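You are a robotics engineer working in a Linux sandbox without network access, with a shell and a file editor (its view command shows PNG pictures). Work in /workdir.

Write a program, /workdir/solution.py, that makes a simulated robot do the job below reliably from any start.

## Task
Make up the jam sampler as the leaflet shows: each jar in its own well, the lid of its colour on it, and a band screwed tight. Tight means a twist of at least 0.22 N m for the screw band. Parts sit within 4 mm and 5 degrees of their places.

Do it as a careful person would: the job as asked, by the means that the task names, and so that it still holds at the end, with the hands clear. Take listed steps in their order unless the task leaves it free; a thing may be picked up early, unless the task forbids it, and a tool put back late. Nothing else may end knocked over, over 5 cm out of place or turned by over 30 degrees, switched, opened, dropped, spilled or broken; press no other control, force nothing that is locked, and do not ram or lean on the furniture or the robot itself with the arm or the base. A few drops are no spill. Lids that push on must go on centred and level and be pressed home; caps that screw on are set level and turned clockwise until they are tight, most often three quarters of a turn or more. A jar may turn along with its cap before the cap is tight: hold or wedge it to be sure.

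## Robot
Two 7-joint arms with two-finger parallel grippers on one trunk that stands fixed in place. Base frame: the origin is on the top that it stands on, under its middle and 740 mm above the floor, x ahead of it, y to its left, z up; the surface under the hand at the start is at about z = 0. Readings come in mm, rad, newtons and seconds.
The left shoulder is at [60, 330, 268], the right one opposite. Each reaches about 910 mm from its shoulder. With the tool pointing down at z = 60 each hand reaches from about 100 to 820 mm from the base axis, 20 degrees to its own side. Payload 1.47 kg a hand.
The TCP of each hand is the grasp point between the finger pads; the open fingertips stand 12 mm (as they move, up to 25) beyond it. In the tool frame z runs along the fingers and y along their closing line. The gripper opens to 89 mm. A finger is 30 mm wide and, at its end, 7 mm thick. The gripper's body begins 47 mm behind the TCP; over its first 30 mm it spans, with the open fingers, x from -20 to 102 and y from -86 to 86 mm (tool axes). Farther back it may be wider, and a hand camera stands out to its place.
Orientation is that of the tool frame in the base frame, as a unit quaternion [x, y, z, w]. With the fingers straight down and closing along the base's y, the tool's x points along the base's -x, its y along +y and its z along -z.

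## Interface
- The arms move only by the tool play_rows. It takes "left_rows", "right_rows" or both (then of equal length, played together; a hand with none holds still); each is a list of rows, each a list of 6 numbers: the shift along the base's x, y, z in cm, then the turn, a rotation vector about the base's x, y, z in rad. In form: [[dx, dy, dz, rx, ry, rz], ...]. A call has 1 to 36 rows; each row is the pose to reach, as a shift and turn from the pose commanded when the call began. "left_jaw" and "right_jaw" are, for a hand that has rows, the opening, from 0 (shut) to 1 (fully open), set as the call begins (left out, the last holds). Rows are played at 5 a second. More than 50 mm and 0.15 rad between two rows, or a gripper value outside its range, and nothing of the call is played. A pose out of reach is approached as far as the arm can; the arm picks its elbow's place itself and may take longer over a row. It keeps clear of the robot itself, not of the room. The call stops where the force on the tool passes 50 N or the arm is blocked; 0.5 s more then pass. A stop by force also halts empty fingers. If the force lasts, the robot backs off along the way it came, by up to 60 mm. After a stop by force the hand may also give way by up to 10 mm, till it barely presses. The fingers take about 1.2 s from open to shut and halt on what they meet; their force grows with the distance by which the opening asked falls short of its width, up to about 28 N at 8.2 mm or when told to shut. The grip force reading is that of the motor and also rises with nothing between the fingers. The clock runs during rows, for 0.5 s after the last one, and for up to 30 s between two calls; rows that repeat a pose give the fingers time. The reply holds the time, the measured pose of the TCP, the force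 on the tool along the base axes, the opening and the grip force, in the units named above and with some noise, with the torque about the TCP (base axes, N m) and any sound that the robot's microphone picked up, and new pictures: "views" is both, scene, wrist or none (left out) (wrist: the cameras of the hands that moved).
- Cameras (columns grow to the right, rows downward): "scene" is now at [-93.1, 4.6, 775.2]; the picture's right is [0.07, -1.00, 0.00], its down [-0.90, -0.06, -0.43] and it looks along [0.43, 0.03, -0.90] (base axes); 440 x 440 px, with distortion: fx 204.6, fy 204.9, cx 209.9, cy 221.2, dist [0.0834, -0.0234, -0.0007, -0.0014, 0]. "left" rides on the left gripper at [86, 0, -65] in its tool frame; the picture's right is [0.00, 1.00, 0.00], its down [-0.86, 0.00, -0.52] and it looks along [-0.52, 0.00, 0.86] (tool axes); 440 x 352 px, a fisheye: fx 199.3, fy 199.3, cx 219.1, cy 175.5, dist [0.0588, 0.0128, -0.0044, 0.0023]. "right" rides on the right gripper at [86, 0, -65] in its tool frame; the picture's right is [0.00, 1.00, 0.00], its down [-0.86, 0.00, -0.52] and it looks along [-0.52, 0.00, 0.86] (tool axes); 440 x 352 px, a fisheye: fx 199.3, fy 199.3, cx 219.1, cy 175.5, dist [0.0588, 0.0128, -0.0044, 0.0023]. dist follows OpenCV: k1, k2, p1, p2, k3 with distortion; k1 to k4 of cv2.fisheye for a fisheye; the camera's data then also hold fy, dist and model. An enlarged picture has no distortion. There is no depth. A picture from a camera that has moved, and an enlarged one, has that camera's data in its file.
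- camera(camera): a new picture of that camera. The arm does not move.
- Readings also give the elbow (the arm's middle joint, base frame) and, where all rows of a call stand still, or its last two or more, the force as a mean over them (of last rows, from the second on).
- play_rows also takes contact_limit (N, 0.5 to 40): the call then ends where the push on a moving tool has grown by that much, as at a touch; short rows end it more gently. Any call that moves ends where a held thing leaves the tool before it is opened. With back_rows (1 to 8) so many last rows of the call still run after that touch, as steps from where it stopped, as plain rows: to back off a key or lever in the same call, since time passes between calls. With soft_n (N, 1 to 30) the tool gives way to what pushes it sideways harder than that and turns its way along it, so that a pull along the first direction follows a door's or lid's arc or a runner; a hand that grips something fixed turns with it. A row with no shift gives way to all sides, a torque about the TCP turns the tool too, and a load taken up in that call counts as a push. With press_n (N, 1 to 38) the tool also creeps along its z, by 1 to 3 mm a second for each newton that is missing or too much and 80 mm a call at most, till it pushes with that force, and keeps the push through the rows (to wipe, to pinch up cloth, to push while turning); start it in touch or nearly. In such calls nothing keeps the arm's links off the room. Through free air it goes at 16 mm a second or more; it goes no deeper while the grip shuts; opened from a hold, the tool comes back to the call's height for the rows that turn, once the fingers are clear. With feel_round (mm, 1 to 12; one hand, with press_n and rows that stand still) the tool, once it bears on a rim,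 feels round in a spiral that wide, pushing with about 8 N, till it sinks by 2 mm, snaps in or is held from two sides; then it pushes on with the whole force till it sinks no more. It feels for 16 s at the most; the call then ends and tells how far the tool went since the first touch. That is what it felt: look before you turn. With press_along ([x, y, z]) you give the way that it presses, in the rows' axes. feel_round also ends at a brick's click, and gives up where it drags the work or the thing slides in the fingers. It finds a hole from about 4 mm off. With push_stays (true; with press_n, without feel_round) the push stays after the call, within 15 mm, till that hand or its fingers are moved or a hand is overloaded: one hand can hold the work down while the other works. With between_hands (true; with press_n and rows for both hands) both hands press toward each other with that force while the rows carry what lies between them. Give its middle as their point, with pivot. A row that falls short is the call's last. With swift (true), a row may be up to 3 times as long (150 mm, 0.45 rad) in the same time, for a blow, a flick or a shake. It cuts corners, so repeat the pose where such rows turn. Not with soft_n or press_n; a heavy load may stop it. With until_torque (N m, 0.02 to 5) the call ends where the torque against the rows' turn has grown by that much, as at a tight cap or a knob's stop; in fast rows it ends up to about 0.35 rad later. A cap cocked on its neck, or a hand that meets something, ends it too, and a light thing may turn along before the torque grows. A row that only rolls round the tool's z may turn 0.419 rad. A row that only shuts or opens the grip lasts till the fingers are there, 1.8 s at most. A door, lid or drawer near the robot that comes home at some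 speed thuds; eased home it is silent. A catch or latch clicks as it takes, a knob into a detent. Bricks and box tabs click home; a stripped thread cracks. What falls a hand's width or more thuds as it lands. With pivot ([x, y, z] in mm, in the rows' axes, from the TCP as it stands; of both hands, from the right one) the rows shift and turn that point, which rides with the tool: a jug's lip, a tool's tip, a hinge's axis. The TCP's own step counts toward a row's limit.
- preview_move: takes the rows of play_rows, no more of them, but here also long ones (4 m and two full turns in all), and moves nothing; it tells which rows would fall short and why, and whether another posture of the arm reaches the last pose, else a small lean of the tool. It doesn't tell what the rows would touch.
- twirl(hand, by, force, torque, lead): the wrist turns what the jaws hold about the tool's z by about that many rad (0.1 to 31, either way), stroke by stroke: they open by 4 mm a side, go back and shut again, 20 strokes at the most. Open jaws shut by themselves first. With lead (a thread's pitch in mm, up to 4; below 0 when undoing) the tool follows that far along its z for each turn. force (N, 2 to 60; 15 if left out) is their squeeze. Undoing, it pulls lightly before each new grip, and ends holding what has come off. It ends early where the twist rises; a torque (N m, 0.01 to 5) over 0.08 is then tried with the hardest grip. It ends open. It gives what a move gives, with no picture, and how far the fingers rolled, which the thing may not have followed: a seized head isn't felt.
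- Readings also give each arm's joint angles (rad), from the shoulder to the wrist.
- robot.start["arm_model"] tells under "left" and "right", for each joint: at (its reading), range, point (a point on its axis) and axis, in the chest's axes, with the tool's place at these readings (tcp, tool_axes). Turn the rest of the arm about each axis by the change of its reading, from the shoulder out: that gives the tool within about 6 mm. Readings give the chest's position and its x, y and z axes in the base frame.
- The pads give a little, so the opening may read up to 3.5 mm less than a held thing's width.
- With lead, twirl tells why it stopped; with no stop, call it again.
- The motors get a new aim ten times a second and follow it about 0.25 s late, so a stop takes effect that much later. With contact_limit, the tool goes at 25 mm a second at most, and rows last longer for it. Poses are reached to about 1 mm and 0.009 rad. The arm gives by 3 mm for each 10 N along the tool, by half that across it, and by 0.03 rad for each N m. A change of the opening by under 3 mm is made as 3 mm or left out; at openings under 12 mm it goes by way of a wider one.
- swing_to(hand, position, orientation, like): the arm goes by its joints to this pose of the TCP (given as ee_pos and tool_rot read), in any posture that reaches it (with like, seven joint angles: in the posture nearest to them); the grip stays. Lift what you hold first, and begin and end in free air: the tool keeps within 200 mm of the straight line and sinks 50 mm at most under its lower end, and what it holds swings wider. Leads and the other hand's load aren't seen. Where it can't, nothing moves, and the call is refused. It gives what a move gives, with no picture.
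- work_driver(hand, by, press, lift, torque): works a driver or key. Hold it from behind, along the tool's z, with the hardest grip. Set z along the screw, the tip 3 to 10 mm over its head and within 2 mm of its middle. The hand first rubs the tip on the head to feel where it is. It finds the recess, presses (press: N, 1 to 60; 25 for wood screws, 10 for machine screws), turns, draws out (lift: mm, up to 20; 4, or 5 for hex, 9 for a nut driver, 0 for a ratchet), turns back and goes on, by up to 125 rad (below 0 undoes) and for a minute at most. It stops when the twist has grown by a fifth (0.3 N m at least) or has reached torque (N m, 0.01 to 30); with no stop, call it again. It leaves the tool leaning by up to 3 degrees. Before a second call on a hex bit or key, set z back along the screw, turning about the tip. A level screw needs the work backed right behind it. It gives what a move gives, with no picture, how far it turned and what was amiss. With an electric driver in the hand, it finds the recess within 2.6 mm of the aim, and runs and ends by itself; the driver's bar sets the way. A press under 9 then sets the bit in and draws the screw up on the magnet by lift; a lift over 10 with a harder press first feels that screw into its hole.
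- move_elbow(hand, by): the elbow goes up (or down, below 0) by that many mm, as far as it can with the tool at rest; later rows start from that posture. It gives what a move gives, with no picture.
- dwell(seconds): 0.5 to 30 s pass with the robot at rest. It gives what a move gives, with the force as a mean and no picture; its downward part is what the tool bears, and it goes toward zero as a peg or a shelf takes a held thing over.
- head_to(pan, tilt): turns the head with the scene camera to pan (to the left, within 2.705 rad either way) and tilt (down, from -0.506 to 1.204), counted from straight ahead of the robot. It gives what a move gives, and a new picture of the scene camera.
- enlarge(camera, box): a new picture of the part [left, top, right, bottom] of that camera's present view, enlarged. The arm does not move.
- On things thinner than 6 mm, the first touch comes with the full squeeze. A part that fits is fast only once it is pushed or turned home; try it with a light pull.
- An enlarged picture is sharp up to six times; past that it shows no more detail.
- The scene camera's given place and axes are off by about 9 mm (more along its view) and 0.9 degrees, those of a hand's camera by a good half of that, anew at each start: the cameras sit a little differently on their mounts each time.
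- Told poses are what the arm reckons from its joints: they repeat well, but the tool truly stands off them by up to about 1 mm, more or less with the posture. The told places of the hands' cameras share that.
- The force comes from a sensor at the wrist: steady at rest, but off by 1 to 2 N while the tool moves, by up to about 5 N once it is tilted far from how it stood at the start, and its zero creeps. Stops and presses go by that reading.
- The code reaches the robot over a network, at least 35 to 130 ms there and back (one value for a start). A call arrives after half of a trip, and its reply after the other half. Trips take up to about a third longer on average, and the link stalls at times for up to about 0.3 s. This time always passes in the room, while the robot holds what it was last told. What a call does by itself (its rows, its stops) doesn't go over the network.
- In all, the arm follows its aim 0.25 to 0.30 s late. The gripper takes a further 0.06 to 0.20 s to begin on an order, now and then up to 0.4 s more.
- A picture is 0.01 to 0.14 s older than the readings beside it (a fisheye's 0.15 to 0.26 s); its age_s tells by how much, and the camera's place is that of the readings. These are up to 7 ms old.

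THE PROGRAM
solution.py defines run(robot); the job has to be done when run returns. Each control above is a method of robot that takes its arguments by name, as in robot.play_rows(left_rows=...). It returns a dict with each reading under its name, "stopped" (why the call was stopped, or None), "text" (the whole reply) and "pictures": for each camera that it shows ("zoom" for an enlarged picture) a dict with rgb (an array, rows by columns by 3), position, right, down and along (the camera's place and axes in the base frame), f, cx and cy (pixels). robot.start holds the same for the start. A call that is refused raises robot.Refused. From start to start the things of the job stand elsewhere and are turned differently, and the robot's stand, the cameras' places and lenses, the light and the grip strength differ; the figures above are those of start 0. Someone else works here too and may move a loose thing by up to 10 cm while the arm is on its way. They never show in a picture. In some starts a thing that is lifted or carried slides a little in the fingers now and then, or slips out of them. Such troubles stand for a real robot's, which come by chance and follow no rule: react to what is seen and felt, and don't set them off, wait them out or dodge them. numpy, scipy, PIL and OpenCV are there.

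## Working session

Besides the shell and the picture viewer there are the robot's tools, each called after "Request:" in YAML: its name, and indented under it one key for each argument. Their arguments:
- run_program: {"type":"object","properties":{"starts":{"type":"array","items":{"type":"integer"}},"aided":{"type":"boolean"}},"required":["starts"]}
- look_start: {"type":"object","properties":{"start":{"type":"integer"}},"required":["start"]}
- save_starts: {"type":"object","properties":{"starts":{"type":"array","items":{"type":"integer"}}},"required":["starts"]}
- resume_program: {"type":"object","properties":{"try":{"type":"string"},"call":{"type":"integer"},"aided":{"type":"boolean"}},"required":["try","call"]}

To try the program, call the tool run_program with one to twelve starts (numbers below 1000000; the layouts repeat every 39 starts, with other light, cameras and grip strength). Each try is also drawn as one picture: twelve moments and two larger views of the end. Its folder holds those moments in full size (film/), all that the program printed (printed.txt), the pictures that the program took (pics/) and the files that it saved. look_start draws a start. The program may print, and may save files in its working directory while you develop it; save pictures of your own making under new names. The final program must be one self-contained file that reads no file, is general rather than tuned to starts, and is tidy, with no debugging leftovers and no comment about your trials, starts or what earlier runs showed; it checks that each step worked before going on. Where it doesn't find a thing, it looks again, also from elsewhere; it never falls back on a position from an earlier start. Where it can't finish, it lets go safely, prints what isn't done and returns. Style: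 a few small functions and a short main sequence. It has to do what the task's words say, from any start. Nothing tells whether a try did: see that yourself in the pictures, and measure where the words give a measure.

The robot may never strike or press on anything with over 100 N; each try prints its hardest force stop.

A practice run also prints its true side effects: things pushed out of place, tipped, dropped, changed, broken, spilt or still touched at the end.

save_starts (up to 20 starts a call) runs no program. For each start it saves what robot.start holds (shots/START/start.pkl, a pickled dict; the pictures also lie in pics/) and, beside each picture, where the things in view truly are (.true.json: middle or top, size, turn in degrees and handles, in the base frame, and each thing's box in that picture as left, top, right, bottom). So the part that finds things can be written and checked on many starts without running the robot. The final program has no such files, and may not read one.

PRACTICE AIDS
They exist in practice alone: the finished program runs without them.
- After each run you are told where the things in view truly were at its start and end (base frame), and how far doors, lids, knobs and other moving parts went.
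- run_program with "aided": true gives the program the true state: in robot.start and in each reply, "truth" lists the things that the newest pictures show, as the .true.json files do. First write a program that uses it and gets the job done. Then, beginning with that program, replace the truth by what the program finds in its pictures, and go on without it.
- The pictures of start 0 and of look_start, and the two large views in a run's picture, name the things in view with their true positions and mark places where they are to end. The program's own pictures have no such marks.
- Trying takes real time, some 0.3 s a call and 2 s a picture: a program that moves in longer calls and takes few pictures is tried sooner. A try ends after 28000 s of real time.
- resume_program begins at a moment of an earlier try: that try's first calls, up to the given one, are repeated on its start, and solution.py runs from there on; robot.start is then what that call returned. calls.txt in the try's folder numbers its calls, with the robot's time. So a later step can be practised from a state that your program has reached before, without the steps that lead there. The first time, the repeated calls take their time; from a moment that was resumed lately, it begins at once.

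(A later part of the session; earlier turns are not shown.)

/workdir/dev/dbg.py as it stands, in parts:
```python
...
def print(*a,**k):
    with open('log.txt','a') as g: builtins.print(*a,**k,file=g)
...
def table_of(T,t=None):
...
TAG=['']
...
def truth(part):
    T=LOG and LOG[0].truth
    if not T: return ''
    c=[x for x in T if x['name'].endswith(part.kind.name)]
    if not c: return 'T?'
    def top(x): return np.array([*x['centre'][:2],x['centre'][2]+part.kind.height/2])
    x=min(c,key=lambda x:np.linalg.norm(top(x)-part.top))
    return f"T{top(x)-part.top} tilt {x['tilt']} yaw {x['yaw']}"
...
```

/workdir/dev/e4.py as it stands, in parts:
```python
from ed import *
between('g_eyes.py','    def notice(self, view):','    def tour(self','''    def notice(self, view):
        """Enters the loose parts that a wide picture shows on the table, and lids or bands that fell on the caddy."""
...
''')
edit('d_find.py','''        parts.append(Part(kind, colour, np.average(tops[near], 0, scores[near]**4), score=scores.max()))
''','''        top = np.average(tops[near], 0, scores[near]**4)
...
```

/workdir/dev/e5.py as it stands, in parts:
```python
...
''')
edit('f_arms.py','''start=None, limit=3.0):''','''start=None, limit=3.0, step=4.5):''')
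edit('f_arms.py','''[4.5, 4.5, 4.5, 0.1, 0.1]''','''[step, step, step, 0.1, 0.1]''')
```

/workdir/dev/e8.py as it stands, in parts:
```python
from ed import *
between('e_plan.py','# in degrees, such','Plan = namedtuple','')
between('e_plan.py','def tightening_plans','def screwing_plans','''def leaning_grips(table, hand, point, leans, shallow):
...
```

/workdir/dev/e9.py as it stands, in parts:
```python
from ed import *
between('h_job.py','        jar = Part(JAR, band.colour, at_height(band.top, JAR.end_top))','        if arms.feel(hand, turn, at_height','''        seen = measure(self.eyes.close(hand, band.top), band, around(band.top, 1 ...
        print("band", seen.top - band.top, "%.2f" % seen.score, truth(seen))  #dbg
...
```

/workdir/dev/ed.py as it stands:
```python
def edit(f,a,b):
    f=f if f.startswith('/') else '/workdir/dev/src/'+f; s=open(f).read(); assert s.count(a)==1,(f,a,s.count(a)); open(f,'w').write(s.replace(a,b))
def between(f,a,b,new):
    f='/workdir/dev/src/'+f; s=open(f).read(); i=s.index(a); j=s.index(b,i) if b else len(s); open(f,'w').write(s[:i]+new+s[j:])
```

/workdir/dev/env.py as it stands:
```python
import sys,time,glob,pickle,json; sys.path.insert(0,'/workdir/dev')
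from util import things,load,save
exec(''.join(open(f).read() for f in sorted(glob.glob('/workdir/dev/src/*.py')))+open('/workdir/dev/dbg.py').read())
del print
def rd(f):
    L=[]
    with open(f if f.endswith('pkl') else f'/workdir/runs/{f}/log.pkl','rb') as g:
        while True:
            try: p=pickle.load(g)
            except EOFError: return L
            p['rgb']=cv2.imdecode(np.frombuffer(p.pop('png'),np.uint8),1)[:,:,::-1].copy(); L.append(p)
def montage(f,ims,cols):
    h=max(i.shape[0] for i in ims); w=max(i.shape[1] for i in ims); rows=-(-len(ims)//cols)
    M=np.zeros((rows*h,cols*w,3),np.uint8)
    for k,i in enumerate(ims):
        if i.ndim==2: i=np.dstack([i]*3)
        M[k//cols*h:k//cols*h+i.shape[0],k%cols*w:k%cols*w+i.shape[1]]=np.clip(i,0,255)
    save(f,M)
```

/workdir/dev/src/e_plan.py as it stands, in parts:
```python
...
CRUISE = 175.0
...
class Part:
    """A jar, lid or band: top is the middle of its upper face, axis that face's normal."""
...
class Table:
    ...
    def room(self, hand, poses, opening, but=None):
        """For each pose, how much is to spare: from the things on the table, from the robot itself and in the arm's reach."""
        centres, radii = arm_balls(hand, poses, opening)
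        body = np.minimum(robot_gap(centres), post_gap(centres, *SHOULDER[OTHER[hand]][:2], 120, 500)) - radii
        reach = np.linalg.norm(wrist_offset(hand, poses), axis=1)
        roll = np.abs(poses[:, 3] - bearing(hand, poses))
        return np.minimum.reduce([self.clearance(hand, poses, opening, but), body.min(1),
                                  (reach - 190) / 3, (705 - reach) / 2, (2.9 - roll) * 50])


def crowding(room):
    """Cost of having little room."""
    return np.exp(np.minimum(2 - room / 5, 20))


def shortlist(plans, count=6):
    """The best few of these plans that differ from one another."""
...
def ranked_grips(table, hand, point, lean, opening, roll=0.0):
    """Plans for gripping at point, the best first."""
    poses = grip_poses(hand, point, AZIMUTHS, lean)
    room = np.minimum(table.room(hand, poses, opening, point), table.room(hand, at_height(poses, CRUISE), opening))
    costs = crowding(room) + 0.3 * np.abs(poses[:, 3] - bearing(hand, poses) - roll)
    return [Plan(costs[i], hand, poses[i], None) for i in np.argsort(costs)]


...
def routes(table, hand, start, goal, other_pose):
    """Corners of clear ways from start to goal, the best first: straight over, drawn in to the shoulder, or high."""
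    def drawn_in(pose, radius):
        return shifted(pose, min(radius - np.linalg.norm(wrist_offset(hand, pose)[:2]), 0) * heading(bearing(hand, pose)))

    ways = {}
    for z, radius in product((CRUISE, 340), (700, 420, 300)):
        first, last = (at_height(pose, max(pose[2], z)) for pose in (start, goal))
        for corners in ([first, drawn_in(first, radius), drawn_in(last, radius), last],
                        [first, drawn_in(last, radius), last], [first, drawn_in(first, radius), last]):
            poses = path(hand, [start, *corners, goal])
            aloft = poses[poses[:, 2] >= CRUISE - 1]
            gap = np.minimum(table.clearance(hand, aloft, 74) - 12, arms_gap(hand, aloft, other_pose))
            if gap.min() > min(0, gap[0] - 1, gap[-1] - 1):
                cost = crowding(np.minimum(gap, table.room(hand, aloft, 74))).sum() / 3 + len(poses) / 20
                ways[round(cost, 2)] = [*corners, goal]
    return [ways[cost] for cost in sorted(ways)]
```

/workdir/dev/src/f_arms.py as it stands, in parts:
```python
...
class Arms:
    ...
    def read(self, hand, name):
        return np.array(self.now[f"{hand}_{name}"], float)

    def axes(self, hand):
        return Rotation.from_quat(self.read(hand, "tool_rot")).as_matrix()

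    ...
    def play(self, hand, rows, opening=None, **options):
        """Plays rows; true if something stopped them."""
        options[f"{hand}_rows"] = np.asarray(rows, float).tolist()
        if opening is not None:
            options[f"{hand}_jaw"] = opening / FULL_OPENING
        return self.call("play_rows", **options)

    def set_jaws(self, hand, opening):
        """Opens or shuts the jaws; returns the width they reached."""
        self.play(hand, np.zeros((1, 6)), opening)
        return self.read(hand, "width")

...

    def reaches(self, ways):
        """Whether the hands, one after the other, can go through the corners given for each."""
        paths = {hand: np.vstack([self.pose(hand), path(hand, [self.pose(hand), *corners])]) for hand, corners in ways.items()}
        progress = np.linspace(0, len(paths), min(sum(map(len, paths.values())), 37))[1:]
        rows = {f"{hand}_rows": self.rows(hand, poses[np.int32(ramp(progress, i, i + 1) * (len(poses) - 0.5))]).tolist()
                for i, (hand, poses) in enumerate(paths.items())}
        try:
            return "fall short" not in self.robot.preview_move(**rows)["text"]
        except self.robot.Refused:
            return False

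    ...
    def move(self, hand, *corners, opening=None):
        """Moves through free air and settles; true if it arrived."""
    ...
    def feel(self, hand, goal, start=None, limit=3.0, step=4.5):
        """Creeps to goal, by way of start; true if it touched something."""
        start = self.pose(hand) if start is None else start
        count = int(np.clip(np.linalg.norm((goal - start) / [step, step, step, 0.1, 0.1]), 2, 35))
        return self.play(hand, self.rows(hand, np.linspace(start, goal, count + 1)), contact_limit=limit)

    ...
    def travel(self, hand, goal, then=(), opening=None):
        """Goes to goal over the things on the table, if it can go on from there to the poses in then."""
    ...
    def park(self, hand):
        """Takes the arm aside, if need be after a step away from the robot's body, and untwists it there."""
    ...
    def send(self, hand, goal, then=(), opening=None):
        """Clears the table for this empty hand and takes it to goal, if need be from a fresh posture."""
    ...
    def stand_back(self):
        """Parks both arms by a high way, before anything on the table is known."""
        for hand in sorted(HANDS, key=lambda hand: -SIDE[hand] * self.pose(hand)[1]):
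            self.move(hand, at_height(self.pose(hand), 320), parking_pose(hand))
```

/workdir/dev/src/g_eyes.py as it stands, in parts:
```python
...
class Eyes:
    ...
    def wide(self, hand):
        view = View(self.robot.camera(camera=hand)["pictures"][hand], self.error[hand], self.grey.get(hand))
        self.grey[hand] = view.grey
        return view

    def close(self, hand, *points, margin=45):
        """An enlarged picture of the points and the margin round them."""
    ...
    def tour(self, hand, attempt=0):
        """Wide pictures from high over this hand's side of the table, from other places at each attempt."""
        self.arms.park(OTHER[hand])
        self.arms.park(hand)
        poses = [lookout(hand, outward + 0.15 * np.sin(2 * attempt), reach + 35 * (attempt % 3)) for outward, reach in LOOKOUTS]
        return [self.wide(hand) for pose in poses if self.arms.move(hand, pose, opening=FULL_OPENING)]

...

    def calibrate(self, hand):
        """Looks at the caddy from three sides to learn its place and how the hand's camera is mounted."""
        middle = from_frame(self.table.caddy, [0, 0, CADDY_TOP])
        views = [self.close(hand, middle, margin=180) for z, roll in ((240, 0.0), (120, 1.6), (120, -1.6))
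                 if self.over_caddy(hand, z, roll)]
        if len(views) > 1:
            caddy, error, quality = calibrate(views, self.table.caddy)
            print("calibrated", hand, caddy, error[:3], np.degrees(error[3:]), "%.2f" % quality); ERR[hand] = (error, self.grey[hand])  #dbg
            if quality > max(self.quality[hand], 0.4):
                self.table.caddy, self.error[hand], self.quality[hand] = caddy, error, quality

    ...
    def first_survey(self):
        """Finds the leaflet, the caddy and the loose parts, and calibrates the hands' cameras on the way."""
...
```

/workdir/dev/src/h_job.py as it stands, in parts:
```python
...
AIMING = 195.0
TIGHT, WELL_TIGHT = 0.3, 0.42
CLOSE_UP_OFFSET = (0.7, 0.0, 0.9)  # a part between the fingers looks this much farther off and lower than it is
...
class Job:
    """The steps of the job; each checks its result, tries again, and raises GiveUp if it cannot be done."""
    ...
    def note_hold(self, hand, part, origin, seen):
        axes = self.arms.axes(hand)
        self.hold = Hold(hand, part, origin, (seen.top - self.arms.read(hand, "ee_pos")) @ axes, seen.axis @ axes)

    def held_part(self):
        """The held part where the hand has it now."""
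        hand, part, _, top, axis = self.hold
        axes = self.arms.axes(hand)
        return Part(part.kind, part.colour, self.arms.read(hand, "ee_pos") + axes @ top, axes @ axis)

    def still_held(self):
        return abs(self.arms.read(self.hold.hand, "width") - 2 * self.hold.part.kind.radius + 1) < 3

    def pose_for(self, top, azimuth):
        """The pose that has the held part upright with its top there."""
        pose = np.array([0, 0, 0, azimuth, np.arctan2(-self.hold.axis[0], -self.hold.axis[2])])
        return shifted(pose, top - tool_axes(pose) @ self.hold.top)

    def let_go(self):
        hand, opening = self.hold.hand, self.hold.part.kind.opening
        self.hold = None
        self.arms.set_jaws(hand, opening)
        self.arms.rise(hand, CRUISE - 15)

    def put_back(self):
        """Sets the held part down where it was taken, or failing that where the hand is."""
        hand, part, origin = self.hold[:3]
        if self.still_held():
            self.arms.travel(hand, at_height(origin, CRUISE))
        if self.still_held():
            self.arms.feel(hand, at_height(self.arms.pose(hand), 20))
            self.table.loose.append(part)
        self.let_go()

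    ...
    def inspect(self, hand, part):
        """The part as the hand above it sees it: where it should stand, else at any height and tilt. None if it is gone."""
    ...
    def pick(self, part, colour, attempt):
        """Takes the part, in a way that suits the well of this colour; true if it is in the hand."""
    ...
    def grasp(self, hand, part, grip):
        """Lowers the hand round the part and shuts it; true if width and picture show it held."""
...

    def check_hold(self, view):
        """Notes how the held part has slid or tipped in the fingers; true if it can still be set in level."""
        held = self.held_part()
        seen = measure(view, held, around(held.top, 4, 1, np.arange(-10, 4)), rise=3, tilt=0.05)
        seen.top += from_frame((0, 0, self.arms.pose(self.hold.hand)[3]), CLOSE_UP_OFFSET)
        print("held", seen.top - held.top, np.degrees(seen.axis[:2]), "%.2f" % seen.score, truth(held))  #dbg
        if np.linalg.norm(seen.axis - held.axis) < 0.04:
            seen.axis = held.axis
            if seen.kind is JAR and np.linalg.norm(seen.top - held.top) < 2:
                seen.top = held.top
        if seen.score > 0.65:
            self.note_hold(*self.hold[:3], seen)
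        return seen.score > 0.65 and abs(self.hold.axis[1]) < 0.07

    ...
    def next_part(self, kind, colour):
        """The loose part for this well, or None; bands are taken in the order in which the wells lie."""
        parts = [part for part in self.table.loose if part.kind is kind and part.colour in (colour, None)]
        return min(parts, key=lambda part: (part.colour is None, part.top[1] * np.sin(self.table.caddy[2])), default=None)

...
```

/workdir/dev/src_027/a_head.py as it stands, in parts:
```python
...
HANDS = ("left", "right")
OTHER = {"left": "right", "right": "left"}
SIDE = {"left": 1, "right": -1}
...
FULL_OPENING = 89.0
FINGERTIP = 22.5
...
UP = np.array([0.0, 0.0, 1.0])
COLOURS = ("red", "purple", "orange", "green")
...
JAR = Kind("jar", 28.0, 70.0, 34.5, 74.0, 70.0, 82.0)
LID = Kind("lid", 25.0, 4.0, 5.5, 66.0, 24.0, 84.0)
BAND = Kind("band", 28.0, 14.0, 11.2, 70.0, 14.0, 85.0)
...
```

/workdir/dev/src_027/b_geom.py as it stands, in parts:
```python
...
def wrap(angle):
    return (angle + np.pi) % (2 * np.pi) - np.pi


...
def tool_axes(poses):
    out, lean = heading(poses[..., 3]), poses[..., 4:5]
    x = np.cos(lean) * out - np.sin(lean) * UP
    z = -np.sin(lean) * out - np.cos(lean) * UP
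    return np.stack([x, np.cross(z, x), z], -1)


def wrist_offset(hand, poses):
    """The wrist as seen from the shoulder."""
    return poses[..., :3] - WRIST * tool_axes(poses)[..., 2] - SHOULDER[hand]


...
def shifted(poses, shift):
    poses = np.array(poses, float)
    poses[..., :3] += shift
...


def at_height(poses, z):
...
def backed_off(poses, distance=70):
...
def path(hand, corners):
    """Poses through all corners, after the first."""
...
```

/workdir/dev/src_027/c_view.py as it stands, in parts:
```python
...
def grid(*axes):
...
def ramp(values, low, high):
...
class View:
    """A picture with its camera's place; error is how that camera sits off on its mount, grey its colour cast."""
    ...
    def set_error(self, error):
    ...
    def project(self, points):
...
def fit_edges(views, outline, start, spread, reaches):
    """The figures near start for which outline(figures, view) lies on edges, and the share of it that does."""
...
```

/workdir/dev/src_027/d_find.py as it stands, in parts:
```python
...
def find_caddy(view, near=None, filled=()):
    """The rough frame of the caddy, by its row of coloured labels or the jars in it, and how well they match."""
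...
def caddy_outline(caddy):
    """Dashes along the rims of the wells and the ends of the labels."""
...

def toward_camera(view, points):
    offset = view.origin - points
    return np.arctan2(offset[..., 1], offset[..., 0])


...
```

View /workdir/view/a.png

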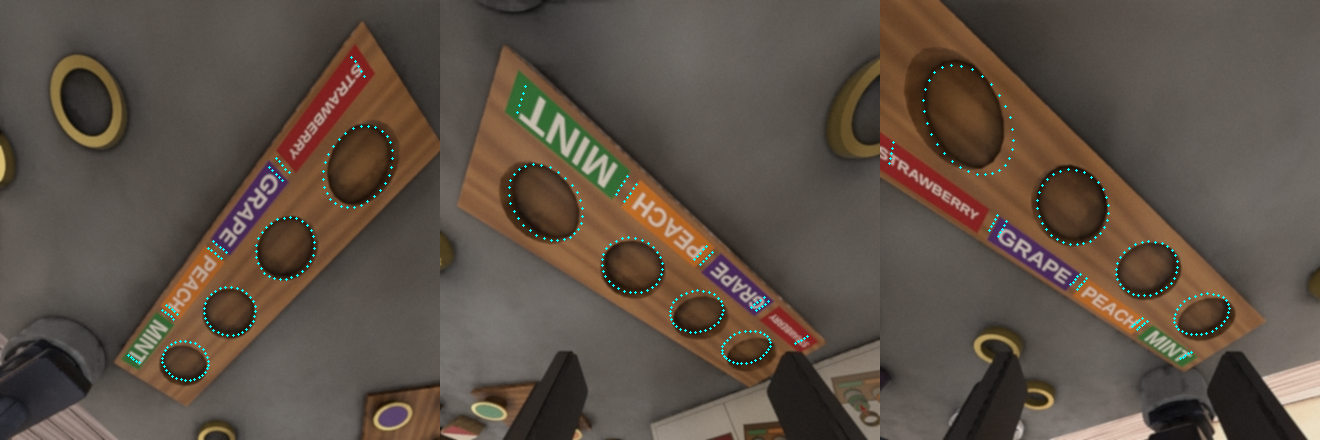

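```bash
cd /workdir/dev; python3 - <<'EOF'
from ed import *
between('d_find.py','def calibrate(','def toward_camera','''def fit_mount(views, caddy, depth):
    """The quality of a fit, the caddy's frame and the camera's error, starting from a camera that is this far off along its view."""
    def outline(figures, view):
        view.set_error(figures[3:])
        return caddy_outline(figures[:3])

    def rough_pixels(view):
        view.set_error(start[3:])
        return view.project(caddy_outline(find_caddy(view, caddy)[0])[::9, 0])

    def rough_misfit(offsets):
        gaps = [view.project(outline(start + offsets * spread, view)[::9, 0]) - pixels for view, pixels in zip(views, rough)]
        return np.append(np.ravel(gaps) / 6, offsets)

    start, spread = np.append(caddy, [0, 0, depth, 0, 0, 0]), np.array([30, 30, 0.1, 4, 4, 0.1, 0.008, 0.008, 0.008])
    rough = [rough_pixels(view) for view in views]
    start = start + least_squares(rough_misfit, np.zeros(9)).x * spread
    spread[5] = 7
    figures, quality = fit_edges(views, outline, start, spread, (6, 4, 3, 2))
    return quality, figures[:3], figures[3:]


def calibrate(views, caddy):
    """The best fit of a hand camera's mount to its views of the caddy from several sides."""
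    fits = []
    for depth in (0, 8, -8, 16, -16, 24, -24):
        fits.append(fit_mount(views, caddy, depth))
        if fits[-1][0] > 0.85:
            break
    return max(fits, key=lambda fit: fit[0])


''')
edit('g_eyes.py','caddy, error, quality = calibrate(','quality, caddy, error = calibrate(')
EOF
cd ..; cat > dev/t9.py <<'EOF'
exec(open('/workdir/dev/env.py').read())
_p=print
rng=np.random.default_rng(1)
for r in sorted(glob.glob('/workdir/runs/030_*')):
    L=[p for p in rd(r+'/log.pkl') if p['tag']=='']; T=table_of(L[0]['truth']).caddy
    for h in HANDS:
        W=[p for p in L if p['cam']==h and p.get('model')]; grey=View(W[0]).grey
        Z=[p for p in L if p['cam']==h and not p.get('model')][:3]
        t0=time.time(); q,c,e=calibrate([View(p,grey=grey) for p in Z],T+[5,-5,0.01]); out=f"{r[-2:]} {h[0]} q{q:.2f} {(c-T)[:2]} {e[:3]} {np.degrees(e[3:])} {time.time()-t0:.1f}s |"
        for k in range(3):
            d=rng.normal(0,1,6)*[5,5,10,0.012,0.012,0.012]; ZZ=[]
            for p in Z:
                v=View(p,e,grey); p2=dict(p,position=v.origin,right=v.axes[:,0],down=v.axes[:,1],along=v.axes[:,2]); v=View(p2,d,grey)
                ZZ.append(View(dict(p,position=v.origin,right=v.axes[:,0],down=v.axes[:,1],along=v.axes[:,2]),grey=grey))
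            q,c2,_=calibrate(ZZ,T+rng.normal(0,1,3)*[8,8,0.02]); out+=f" {q:.2f}/{np.linalg.norm((c2-c)[:2]):.1f}"
        _p(out)
EOF
python3 dev/t9.py
```

```text
44 l q0.92 [ 1.6 -0.6] [-2.7 -0.9  6.3] [ 0.1 -0.4  0.1] 0.3s | 0.93/0.0 0.93/0.0 0.93/0.0
44 r q0.94 [ 1. -1.] [-2.3  1.1 -2.9] [0.5 0.6 0.4] 0.3s | 0.94/0.0 0.94/0.0 0.94/0.0
46 l q0.92 [-0.3  0.1] [-0.8 -3.7 -2.4] [0.  0.4 0.2] 0.3s | 0.93/0.2 0.93/0.7 0.93/0.4
46 r q0.91 [ 0.4 -0.2] [-0.4  0.  -0.4] [ 0.1  0.1 -0.1] 0.2s | 0.91/0.1 0.91/0.3 0.91/0.1
47 l q0.89 [ 0.8 -0.2] [-2.6  4.7  2.2] [ 0.   0.2 -0. ] 0.2s | 0.89/0.1 0.90/0.1 0.90/0.0
47 r q0.93 [0.4 0.3] [-4.2 -0.3  7.2] [-0.4 -0.2  0.1] 0.3s | 0.93/0.0 0.92/0.1 0.93/0.2
48 l q0.94 [0.4 1.1] [ 3.7  4.7 -6.6] [-0.2 -0.6 -0.3] 0.2s | 0.93/0.1 0.93/0.1 0.93/0.1
48 r q0.90 [-0.2  0.8] [ 4.7  0.2 -2.4] [-0.3  0.5  0.2] 0.2s | 0.90/0.1 0.90/0.1 0.90/0.0
50 l q0.94 [0.8 0.4] [5.1 3.6 0.1] [-0.  -0.2 -0.2] 0.2s | 0.94/0.1 0.95/0.1 0.95/0.0
50 r q0.94 [-0.2  0.5] [-2.5 -0.7 -9.2] [ 0.5 -0.1 -0. ] 0.2s | 0.93/0.1 0.93/0.0 0.94/0.1
52 l q0.92 [ 0.7 -1. ] [-5.  -2.6  4.9] [0.3 0.1 0.3] 0.2s | 0.92/0.0 0.93/0.1 0.93/0.0
52 r q0.95 [ 0.4 -0.7] [-6.7 -4.4 13.8] [-0.5 -0.3  0.1] 0.5s | 0.94/0.0 0.94/0.4 0.94/0.1
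73 l q0.92 [-0.2  1.8] [-5.2  0.5  8.3] [ 0.  -0.4 -0.1] 0.3s | 0.92/0.1 0.92/0.4 0.92/0.1
73 r q0.94 [0.4 0.7] [ 0.2  4.1 -9. ] [ 0.5 -0.  -0. ] 0.3s | 0.94/0.0 0.94/0.0 0.94/0.1
74 l q0.91 [-0.5 -0.5] [ -2.3  -2.2 -10.7] [-0.3  0.4  0.1] 0.3s | 0.91/0.0 0.91/0.0 0.92/0.0
74 r q0.93 [ 0. -0.] [3.6 3.6 0.4] [-0.4  0.2 -0. ] 0.2s | 0.93/0.2 0.93/0.1 0.92/0.1
```

```bash
cd /workdir/dev; python3 - <<'EOF'
from ed import *
edit('g_eyes.py','max(self.quality[hand], 0.4)','max(self.quality[hand], 0.6)')
between('e_plan.py','    def drawn_in(','            poses = path(hand, [start','''    def drawn_in(pose, radius, leaning):
        wrist, pose = wrist_offset(hand, pose), pose * [1, 1, 1, 1, leaning]
        return shifted(pose, at_height(wrist * min(radius / np.hypot(*wrist[:2]), 1) - wrist_offset(hand, pose), 0))

    ways = {}
    for z, tuck in product((CRUISE, 340), [(700, True), (420, True), (300, True), (320, False)]):
        first, last = (at_height(pose, max(pose[2], z)) for pose in (start, goal))
        second, third = drawn_in(first, *tuck), drawn_in(last, *tuck)
        for corners in ([first, second, third, last], [first, third, last], [first, second, last]):
''')
edit('e_plan.py','''def crowding(room):''','''    def free_spot(self, hand):
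        """A pose just over the clearest patch of the table between the arms."""
        poses = grid(np.arange(180, 460, 20), np.arange(-260, 261, 20), [25], [0], [0])
        room = np.minimum.reduce([self.room(hand, poses + [0, 0, 0, roll, 0], 66) for roll in (-1, 0, 1)])
        return poses[(room - np.abs(poses[:, 1]) / 100).argmax()]


def crowding(room):''')
edit('e_plan.py','''(2.9 - roll) * 50])


    def free_spot''','''(2.9 - roll) * 50])

    def free_spot''')
edit('f_arms.py','''    def reaches(''','''    def roll(self, hand, angle):
        """Rolls the hand about its fingers' direction; true if something stopped it."""
        angles = angle * ramp(np.arange(1, 11), 0, 8)
        return self.play(hand, np.outer(angles, [0, 0, 0, *self.axes(hand)[:, 2]]))

    def reaches(''')
between('h_job.py','    def pose_for(','    def let_go(','''    def pose_for(self, top, azimuth, tip=0.0):
        """The pose that has the held part with its top there, upright or tipped by that angle toward the azimuth."""
        pose = np.array([0, 0, 0, azimuth, wrap(np.arctan2(-self.hold.axis[0], -self.hold.axis[2]) + tip)])
        return shifted(pose, top - tool_axes(pose) @ self.hold.top)

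''')
edit('h_job.py','''        hand, part, origin = self.hold[:3]
        if self.still_held():
            self.arms.travel(hand, at_height(origin, CRUISE))
        if self.still_held():
            self.arms.feel(hand, at_height(self.arms.pose(hand), 20))
            self.table.loose.append(part)
''','''        hand = self.hold.hand
        if self.still_held():
            self.arms.travel(hand, at_height(self.hold.origin, AIMING))
        if self.still_held():
            self.arms.feel(hand, at_height(self.arms.pose(hand), 20))
            self.table.loose.append(self.held_part())
''')
edit('h_job.py','''    def check_hold(''','''    def hand_over(self):
        """Passes a part that lay on its side or upside down to the other hand, which takes it by its top; true if it did."""
        arms, giver, kind = self.arms, self.hold.hand, self.hold.part.kind
        taker, azimuth = OTHER[giver], SIDE[giver] * np.pi / 2
        crosswise = 0.0 if kind is JAR else azimuth
        if arms.travel(giver, self.pose_for(MEETING, azimuth, -np.pi / 2)):
            part = self.held_part()
            grip = backed_off(np.append(part.top, [azimuth, -np.pi / 2]), FINGERTIP - kind.grip)
            if arms.travel(taker, backed_off(grip), [grip], kind.opening):
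                if not arms.roll(giver, crosswise):
                    arms.feel(taker, grip, limit=5)
                    if abs(arms.set_jaws(taker, 0) - 2 * kind.radius) < 3:
                        self.note_hold(taker, part, self.table.free_spot(taker), part)
                arms.set_jaws(OTHER[self.hold.hand], kind.opening)
                arms.move(taker, backed_off(grip))
                arms.roll(giver, -crosswise)
        arms.park(OTHER[self.hold.hand])
        return self.hold.hand == taker

    def check_hold(''')
edit('h_job.py','''TIGHT, WELL''','''MEETING = np.array([370.0, 0.0, 230.0])
TIGHT, WELL''')
EOF
cat > x_fall.py <<'EOF'

def _run(robot):
    job=Job(robot); arms,t,eyes=job.arms,job.table,job.eyes
    arms.stand_back(); eyes.first_survey()
    def shots(hand,part):
        c=part.top-part.axis*part.kind.height/2
        TAG[0]='fallen %s %s %s'%(part.kind.name,part.colour,' '.join('%.3f'%x for x in (*part.top,*part.axis)))
        print(TAG[0])
        for p in shortlist(ranked_grips(t,hand,at_height(c,100),0.0,70))[0:6:2]+[min(ranked_grips(t,hand,at_height(c,100),0.0,70,2.4))]:
            if arms.travel(hand,p.pose): eyes.close(hand,at_height(c,0),at_height(c,2*c[2]),margin=60)
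        arms.move(hand,at_height(arms.pose(hand),240),opening=FULL_OPENING); eyes.wide(hand)
        t.loose[-1]=Part(JAR if part.kind is JAR else BAND,'x',at_height(c,2*c[2])); t.clutter.append((*c[:2],42,2*c[2]))
        TAG[0]='x'
    for kind,col in ((BAND,'red'),(LID,'purple'),(LID,'orange')):
        for a in range(3):
            part=job.next_part(kind,col)
            if part and job.pick(part,col,a): break
        h=job.hold; job.hold=h._replace(top=h.top-h.axis*kind.height,axis=-h.axis)
        print('hand over',job.hand_over(),truth(job.held_part())); hand=job.hold.hand
        job.put_back(); shots(hand,t.loose[-1])
    for col in COLOURS:
        part=job.next_part(JAR,col); hand='left'
        p=ranked_grips(t,hand,part.top-45*UP,np.radians(38),74)[0]
        if p.cost>20 or not arms.send(hand,at_height(p.pose,130),[p.pose],74): continue
        seen=job.inspect(hand,part)
        if not seen or not job.grasp(hand,seen,shifted(p.pose,seen.top-part.top)): continue
        t.loose.remove(part)
        for q in shortlist(ranked_grips(t,hand,at_height(seen.top,12),np.radians(-52),74,np.random.uniform(-2,2))):
            if arms.travel(hand,at_height(q.pose,130),[q.pose]): break
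        arms.feel(hand,at_height(arms.pose(hand),25)); t.loose.append(job.held_part()); job.let_go(); shots(hand,t.loose[-1])
    TAG[0]='survey'
    for hand in HANDS: eyes.tour(hand)
EOF
cd ..; dev/build.sh dev/x_fall.py
```

```text
1362 solution.py
```

Request:
run_program:
  starts: [48,50,52]
  aided: true

```text
start 48: the program ran to its end; ended at 643 s after 345 calls; force stops 0; side effects: none; picture: runs/031_start48/film.png
truly, at the start (base frame, mm): jam caddy middle [280.0, -78.0, 14.0], turned 146.0 degrees; strawberry jam jar middle [402.0, 255.0, 35.0], turned -104.0 degrees; red flat lid middle [363.0, -375.0, 22.0], turned -179.0 degrees; grape jam jar middle [303.0, 400.0, 35.0], turned -138.0 degrees; purple flat lid middle [273.0, -289.0, 22.0], turned -179.0 degrees; peach jam jar middle [313.0, 152.0, 35.0], turned -132.0 degrees; orange flat lid middle [361.0, -287.0, 22.0], turned -179.0 degrees; mint jam jar middle [273.0, 257.0, 35.0], turned 113.0 degrees; green flat lid middle [275.0, -377.0, 22.0], turned -179.0 degrees; screw band middle [452.0, -272.0, 7.0], turned -169.0 degrees; screw band middle [569.0, -298.0, 7.0], turned 75.0 degrees; screw band middle [196.0, 405.0, 7.0], turned 34.0 degrees; screw band middle [183.0, 197.0, 7.0], turned 32.0 degrees; lid rest middle [318.0, -332.0, 10.0], turned -89.0 degrees; sampler leaflet middle [652.0, 16.0, 133.0], turned -89.0 degrees
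truly, at the end (base frame, mm): jam caddy middle [280.0, -78.0, 14.0], turned 146.0 degrees; strawberry jam jar middle [408.0, 248.0, 28.0], turned -169.0 degrees; red flat lid middle [363.0, -375.0, 22.0], turned -179.0 degrees; grape jam jar middle [305.0, 392.0, 28.0], turned -150.0 degrees; purple flat lid middle [318.0, -290.0, 10.0], turned 144.0 degrees; peach jam jar middle [320.0, 156.0, 27.0], turned -70.0 degrees; orange flat lid middle [441.0, 141.0, 2.0], turned -80.0 degrees; mint jam jar middle [264.0, 259.0, 28.0], turned 120.0 degrees; green flat lid middle [275.0, -377.0, 22.0], turned -179.0 degrees; screw band middle [452.0, -272.0, 7.0], turned -169.0 degrees; screw band middle [421.0, 20.0, 7.0], turned -35.0 degrees; screw band middle [196.0, 405.0, 7.0], turned 34.0 degrees; screw band middle [183.0, 197.0, 7.0], turned 32.0 degrees; rotor vane middle [317.0, 840.0, 40.0], turned -90.0 degrees; rotor vane middle [389.0, 840.0, 40.0], turned -90.0 degrees; vane holder middle [274.0, 900.0, 19.0], turned -90.0 degrees

start 50: the program ran to its end; ended at 673 s after 353 calls; force stops 0; side effects: none; picture: runs/031_start50/film.png
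truly, at the start (base frame, mm): jam caddy middle [239.0, -139.0, 14.0], turned -176.0 degrees; strawberry jam jar middle [350.0, 247.0, 35.0], turned 97.0 degrees; red flat lid middle [333.0, -408.0, 22.0], turned 167.0 degrees; grape jam jar middle [379.0, 398.0, 35.0], turned 31.0 degrees; purple flat lid middle [266.0, -302.0, 22.0], turned 167.0 degrees; peach jam jar middle [525.0, 295.0, 35.0], turned -14.0 degrees; orange flat lid middle [352.0, -322.0, 22.0], turned 167.0 degrees; mint jam jar middle [296.0, 59.0, 35.0], turned 174.0 degrees; green flat lid middle [247.0, -388.0, 22.0], turned 167.0 degrees; screw band middle [552.0, -292.0, 7.0], turned -169.0 degrees; screw band middle [448.0, -313.0, 7.0], turned -170.0 degrees; screw band middle [199.0, 81.0, 7.0], turned 119.0 degrees; screw band middle [223.0, 258.0, 7.0], turned 21.0 degrees; sampler leaflet middle [590.0, -9.0, 133.0], turned -74.0 degrees; lid rest middle [300.0, -355.0, 10.0], turned -103.0 degrees; red and cream tile middle [330.0, -552.0, 10.0], turned -85.0 degrees
truly, at the end (base frame, mm): jam caddy middle [239.0, -139.0, 14.0], turned -176.0 degrees; strawberry jam jar middle [353.0, 255.0, 28.0], turned 180.0 degrees; red flat lid middle [333.0, -408.0, 22.0], turned 167.0 degrees; grape jam jar middle [386.0, 394.0, 27.0], turned 50.0 degrees; purple flat lid middle [297.0, -344.0, 10.0], turned -73.0 degrees; peach jam jar middle [534.0, 296.0, 28.0], turned -100.0 degrees; orange flat lid middle [354.0, -320.0, 22.0], turned 168.0 degrees; mint jam jar middle [305.0, 60.0, 27.0], turned -90.0 degrees; green flat lid middle [247.0, -388.0, 22.0], turned 167.0 degrees; screw band middle [552.0, -292.0, 7.0], turned -169.0 degrees; screw band middle [448.0, -313.0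, 7.0], turned -170.0 degrees; screw band middle [199.0, 81.0, 7.0], turned 119.0 degrees; screw band middle [231.0, 253.0, 7.0], turned 16.0 degrees; rotor vane middle [317.0, 790.0, 40.0], turned -90.0 degrees; rotor vane middle [389.0, 790.0, 40.0], turned -90.0 degrees; vane holder middle [274.0, 850.0, 19.0], turned -90.0 degrees

start 52: the program ran to its end; ended at 641 s after 332 calls; force stops 0; side effects: none; picture: runs/031_start52/film.png
truly, at the start (base frame, mm): jam caddy middle [249.0, -22.0, 14.0], turned -160.0 degrees; strawberry jam jar middle [377.0, 240.0, 35.0], turned 15.0 degrees; red flat lid middle [386.0, -407.0, 22.0], turned 160.0 degrees; grape jam jar middle [253.0, 370.0, 35.0], turned 123.0 degrees; purple flat lid middle [334.0, -295.0, 22.0], turned 160.0 degrees; peach jam jar middle [348.0, 360.0, 35.0], turned -173.0 degrees; orange flat lid middle [416.0, -325.0, 22.0], turned 160.0 degrees; mint jam jar middle [560.0, 297.0, 35.0], turned -21.0 degrees; green flat lid middle [304.0, -377.0, 22.0], turned 160.0 degrees; screw band middle [535.0, -319.0, 7.0], turned 8.0 degrees; screw band middle [95.0, -221.0, 7.0], turned 153.0 degrees; screw band middle [202.0, 159.0, 7.0], turned -176.0 degrees; screw band middle [94.0, 187.0, 7.0], turned -87.0 degrees; sampler leaflet middle [569.0, 13.0, 133.0], turned -85.0 degrees; lid rest middle [360.0, -351.0, 10.0], turned -110.0 degrees; red and cream tile middle [330.0, -502.0, 10.0], turned -85.0 degrees
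truly, at the end (base frame, mm):
```

```bash
cd /workdir; grep -h 'hand over\|CRASH\|HEARD' runs/031_start*/log.txt | cut -c1-100; cat > dev/short.sh <<'EOF'
#!/bin/bash
sed 's/ tilt 0 yaw [-0-9.]*//g; s/array(//g; s/  */ /g; s/\[ /[/g; s/ \]/]/g; s/ (\(left\|right\) hand): the force on the tool changed by.*/ TOUCH/; s/position=.*//; s/ hand would fall short: row [0-9, ]*//; s/left_jaw\|right_jaw/jaw/; s/the arm would meet//; s/ Tz [-0-9.]*//' | cut -c1-${1:-170}
EOF
chmod +x dev/short.sh; awk '/^gripped/{n++} n==2' runs/031_start48/log.txt | head -18 | dev/short.sh; echo; awk '/^gripped/{n++} n==1' runs/031_start50/log.txt | head -16 | dev/short.sh
```

```text
hand over True T[ 0.5 -6.6  7.7] tilt 90 yaw -180.0
hand over False T[-0.3 -5.7  1.7] tilt 36 yaw 78.0
hand over True T[ 0.3 -1.3  2.3] tilt 90 yaw 180.0
hand over False T[-0.8  9.3  9.1] tilt 41 yaw 153.0
hand over False T[-0.6 -3.3  1.2] tilt 16 yaw 65.0
hand over False T[-0.1 -6.7  1. ] tilt 30 yaw 79.0
hand over False T[-0.7  8.6  6.4] tilt 71 yaw 66.0
hand over True T[ 0.5 -2.4  2.3] tilt 90 yaw 180.0
hand over True T[ -28.3 -230.3 -224.5] tilt 180 yaw -50.0
HEARD thud
gripped [0.8 0.2 -0.] 0.90 T[-0.9 0. 0.]
 #109 t209 r n26 [370.1 -24.5 231.5] -90/105.3 F [-0.1 0. -0.1] w 48.9 q [0.2 0.2 -0. 2.6 1.8 1.8 0.3] 
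 #111 t217 l n36 [370.4 91.2 229.4] -91/-78.8 F [-0.8 1. 0.5] w 65.6 q [1.4 -0.8 -1.3 2.7 1.1 0.7 -2.3] jaw=0.74 
 #112 t218 l n4 [370.2 85.9 230.4] -90/-89.8 F [-1.1 1.2 0.3] w 65.6 q [1.6 -0.9 -1.5 2.7 1.1 0.8 -2.5] jaw=0.74 
 #113 t221 r n10 [370.1 -24.6 231.6] -179/178.9 F [0. -0.2 -0.2] w 48.9 q [0.2 0.2 -0. 2.6 1.8 1.8 -1.3] 
 #114 t225 l n16 [370.4 16.5 230.7] -90/-89.8 F [-1.3 1. 0.5] w 65.6 q [1.9 -1. -1.5 2.6 1.4 0.6 -2.7] act_limit=5 
 #115 t227 l n1 [372.4 21.6 230.9] -89/-90.1 F [-1.7 14.3 4.3] w 7.6 q [1.8 -1. -1.5 2.7 1.4 0.6 -2.7] jaw=0.00 
 #116 t228 l n1 [369.9 16.7 230.3] -90/-90.0 F [-1.2 0.9 0.7] w 65.6 q [1.9 -1. -1.5 2.6 1.4 0.6 -2.7] jaw=0.74 
 #117 t230 l n5 [369.5 86.1 230.6] -90/-90.0 F [-1.4 0.7 0.6] w 65.6 q [1.6 -0.9 -1.5 2.7 1.1 0.8 -2.5] 
 #118 t233 r n10 [370.1 -24.2 231.9] -90/105.2 F [0.1 0. 0.1] w 48.3 q [0.1 0.2 0. 2.6 1.8 1.8 0.3] 
 #119 t234 l n0 [370.6 86. 229.8] -90/-90.0 F [-1.6 0.8 0.5] w 65.6 q [1.4 -0.1 -1.4 2.7 1.5 1.4 -2.6] hand=left by=200 
 #121 t242 l n36 [166.1 652.9 320.5] 72/0.2 F [0.2 0.1 0.5] w 65.6 q [-0.7 -0.5 -0.4 2.2 -0.2 1.4 0.2] 
 #122 t244 l n4 [186.7 709.9 319.7] 72/-0.4 F [0.2 0.1 0.] w 65.6 q [-0.6 -0.3 -0.5 2.1 -0.2 1.4 0.2] 
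hand over False T[-0.3 -5.7 1.7] tilt 36 yaw 78.0
 #124 t249 r n21 [272.9 -288.3 195.1] 10/15.2 F [0. 0.1 0.2] w 48.3 q [0.2 -0.6 -0. 2.7 -0. 1.4 0.] 
 #125 t256 r n36 [273. -288.4 58.1] 10/15.2 F [-0.1 0. -0.3] w 48.3 q [0.2 -0.3 -0. 2.9 -0. 0.8 0.] act_limit=3.00 row 30 TOUCH
 #126 t257 r n1 [273.1 -288.4 58.1] 10/15.2 F [0.2 0.1 0.] w 65.9 q [0.2 -0.3 -0. 2.9 -0. 0.8 0.] jaw=0.74 
 #127 t259 r n6 [272.6 -288.3 160.1] 10/15.2 F [-0.2 -0.2 -0.2] w 65.9 q [0.2 -0.6 -0. 2.7 0. 1.3 0.] 

gripped [0.8 -0.2 -0.] 0.78 T[-0.6 0.4 0.]
 #65 t124 l n36 [369.8 29.2 229.9] 90/117.9 F [0.2 0.5 -3.7] w 56.0 q [-0. 0.5 0.2 2.5 1.8 1.9 0.1] 
 #66 t125 l n1 [369.8 29.3 230.2] 90/117.9 F [0.1 0.6 -3.4] w 56.0 q [-0. 0.5 0.2 2.5 1.8 1.9 0.1] 
 #67 t126 r n0 [186.5 -709.5 319.7] -72/-0.3 F [0. 0.3 0.4] w 88.8 q [-0.4 -0.4 -0.7 2.1 -0.2 1.4 0.2] hand=right by=200 
 #69 t134 r n36 [369.5 -86.3 230.1] 90/-78.5 F [0.7 0.6 -2.1] w 70.0 q [1.5 -1. -1.3 2.8 0.8 0.5 -2.1] jaw=0.79 
 #70 t136 r n4 [369.5 -81.5 230.2] 90/-90.0 F [0.9 0.4 -1.9] w 70.0 q [1.6 -1.2 -1.5 2.8 0.8 0.5 -2.3] jaw=0.79 
 #71 t138 l n10 [369.9 29.2 230.3] -180/-179.7 F [0.2 0.9 -3.5] w 56.0 q [-0. 0.5 0.2 2.5 1.8 2. -1.4] 
 #72 t142 r n16 [370.6 -11.1 230.] 90/-90.0 F [0.7 -0.1 -2.4] w 70.0 q [1.9 -1.4 -1.5 2.7 1. 0.2 -2.4] act_limit=5 
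 #73 t144 r n1 [370.3 -12.4 229.8] 90/-90.0 F [0.6 -0.2 -2.3] w 26.8 q [1.9 -1.4 -1.5 2.7 1. 0.2 -2.4] jaw=0.00 row 1 (right hand): the held thing left the tool; the comm
 #74 t146 r n1 [370.4 -12.4 229.7] 90/-90.0 F [0.7 0. -2.1] w 69.6 q [1.9 -1.4 -1.5 2.7 1. 0.2 -2.4] jaw=0.79 
 #75 t147 r n5 [369.4 -81.6 230.1] 90/-90.0 F [0.6 0.2 -2.] w 69.6 q [1.6 -1.2 -1.5 2.8 0.8 0.5 -2.3] 
 #76 t150 l n10 [371.5 31.2 230.] 90/118.1 F [0.2 0.6 -3.6] w 56.0 q [-0.1 0.5 0.2 2.5 1.7 1.9 0.1] 
 #77 t152 r n0 [370.1 -81.2 230.7] 90/-90.0 F [0.5 0.4 -2.] w 69.6 q [1.5 -0.2 -1.4 2.7 1.5 1.3 -2.6] hand=right by=200 
 #79 t160 r n36 [166.8 -652.8 319.2] -72/0.1 F [-0.4 0. 0.3] w 69.6 q [-0.7 -0.5 -0.4 2.2 -0.2 1.4 0.2] 
 #80 t161 r n4 [186.5 -710.2 320.1] -72/-0.1 F [-0.3 0.1 0.1] w 69.6 q [-0.6 -0.3 -0.5 2.1 -0.2 1.4 0.1] 
hand over False T[-0.8 9.3 9.1] tilt 41 yaw 153.0
```

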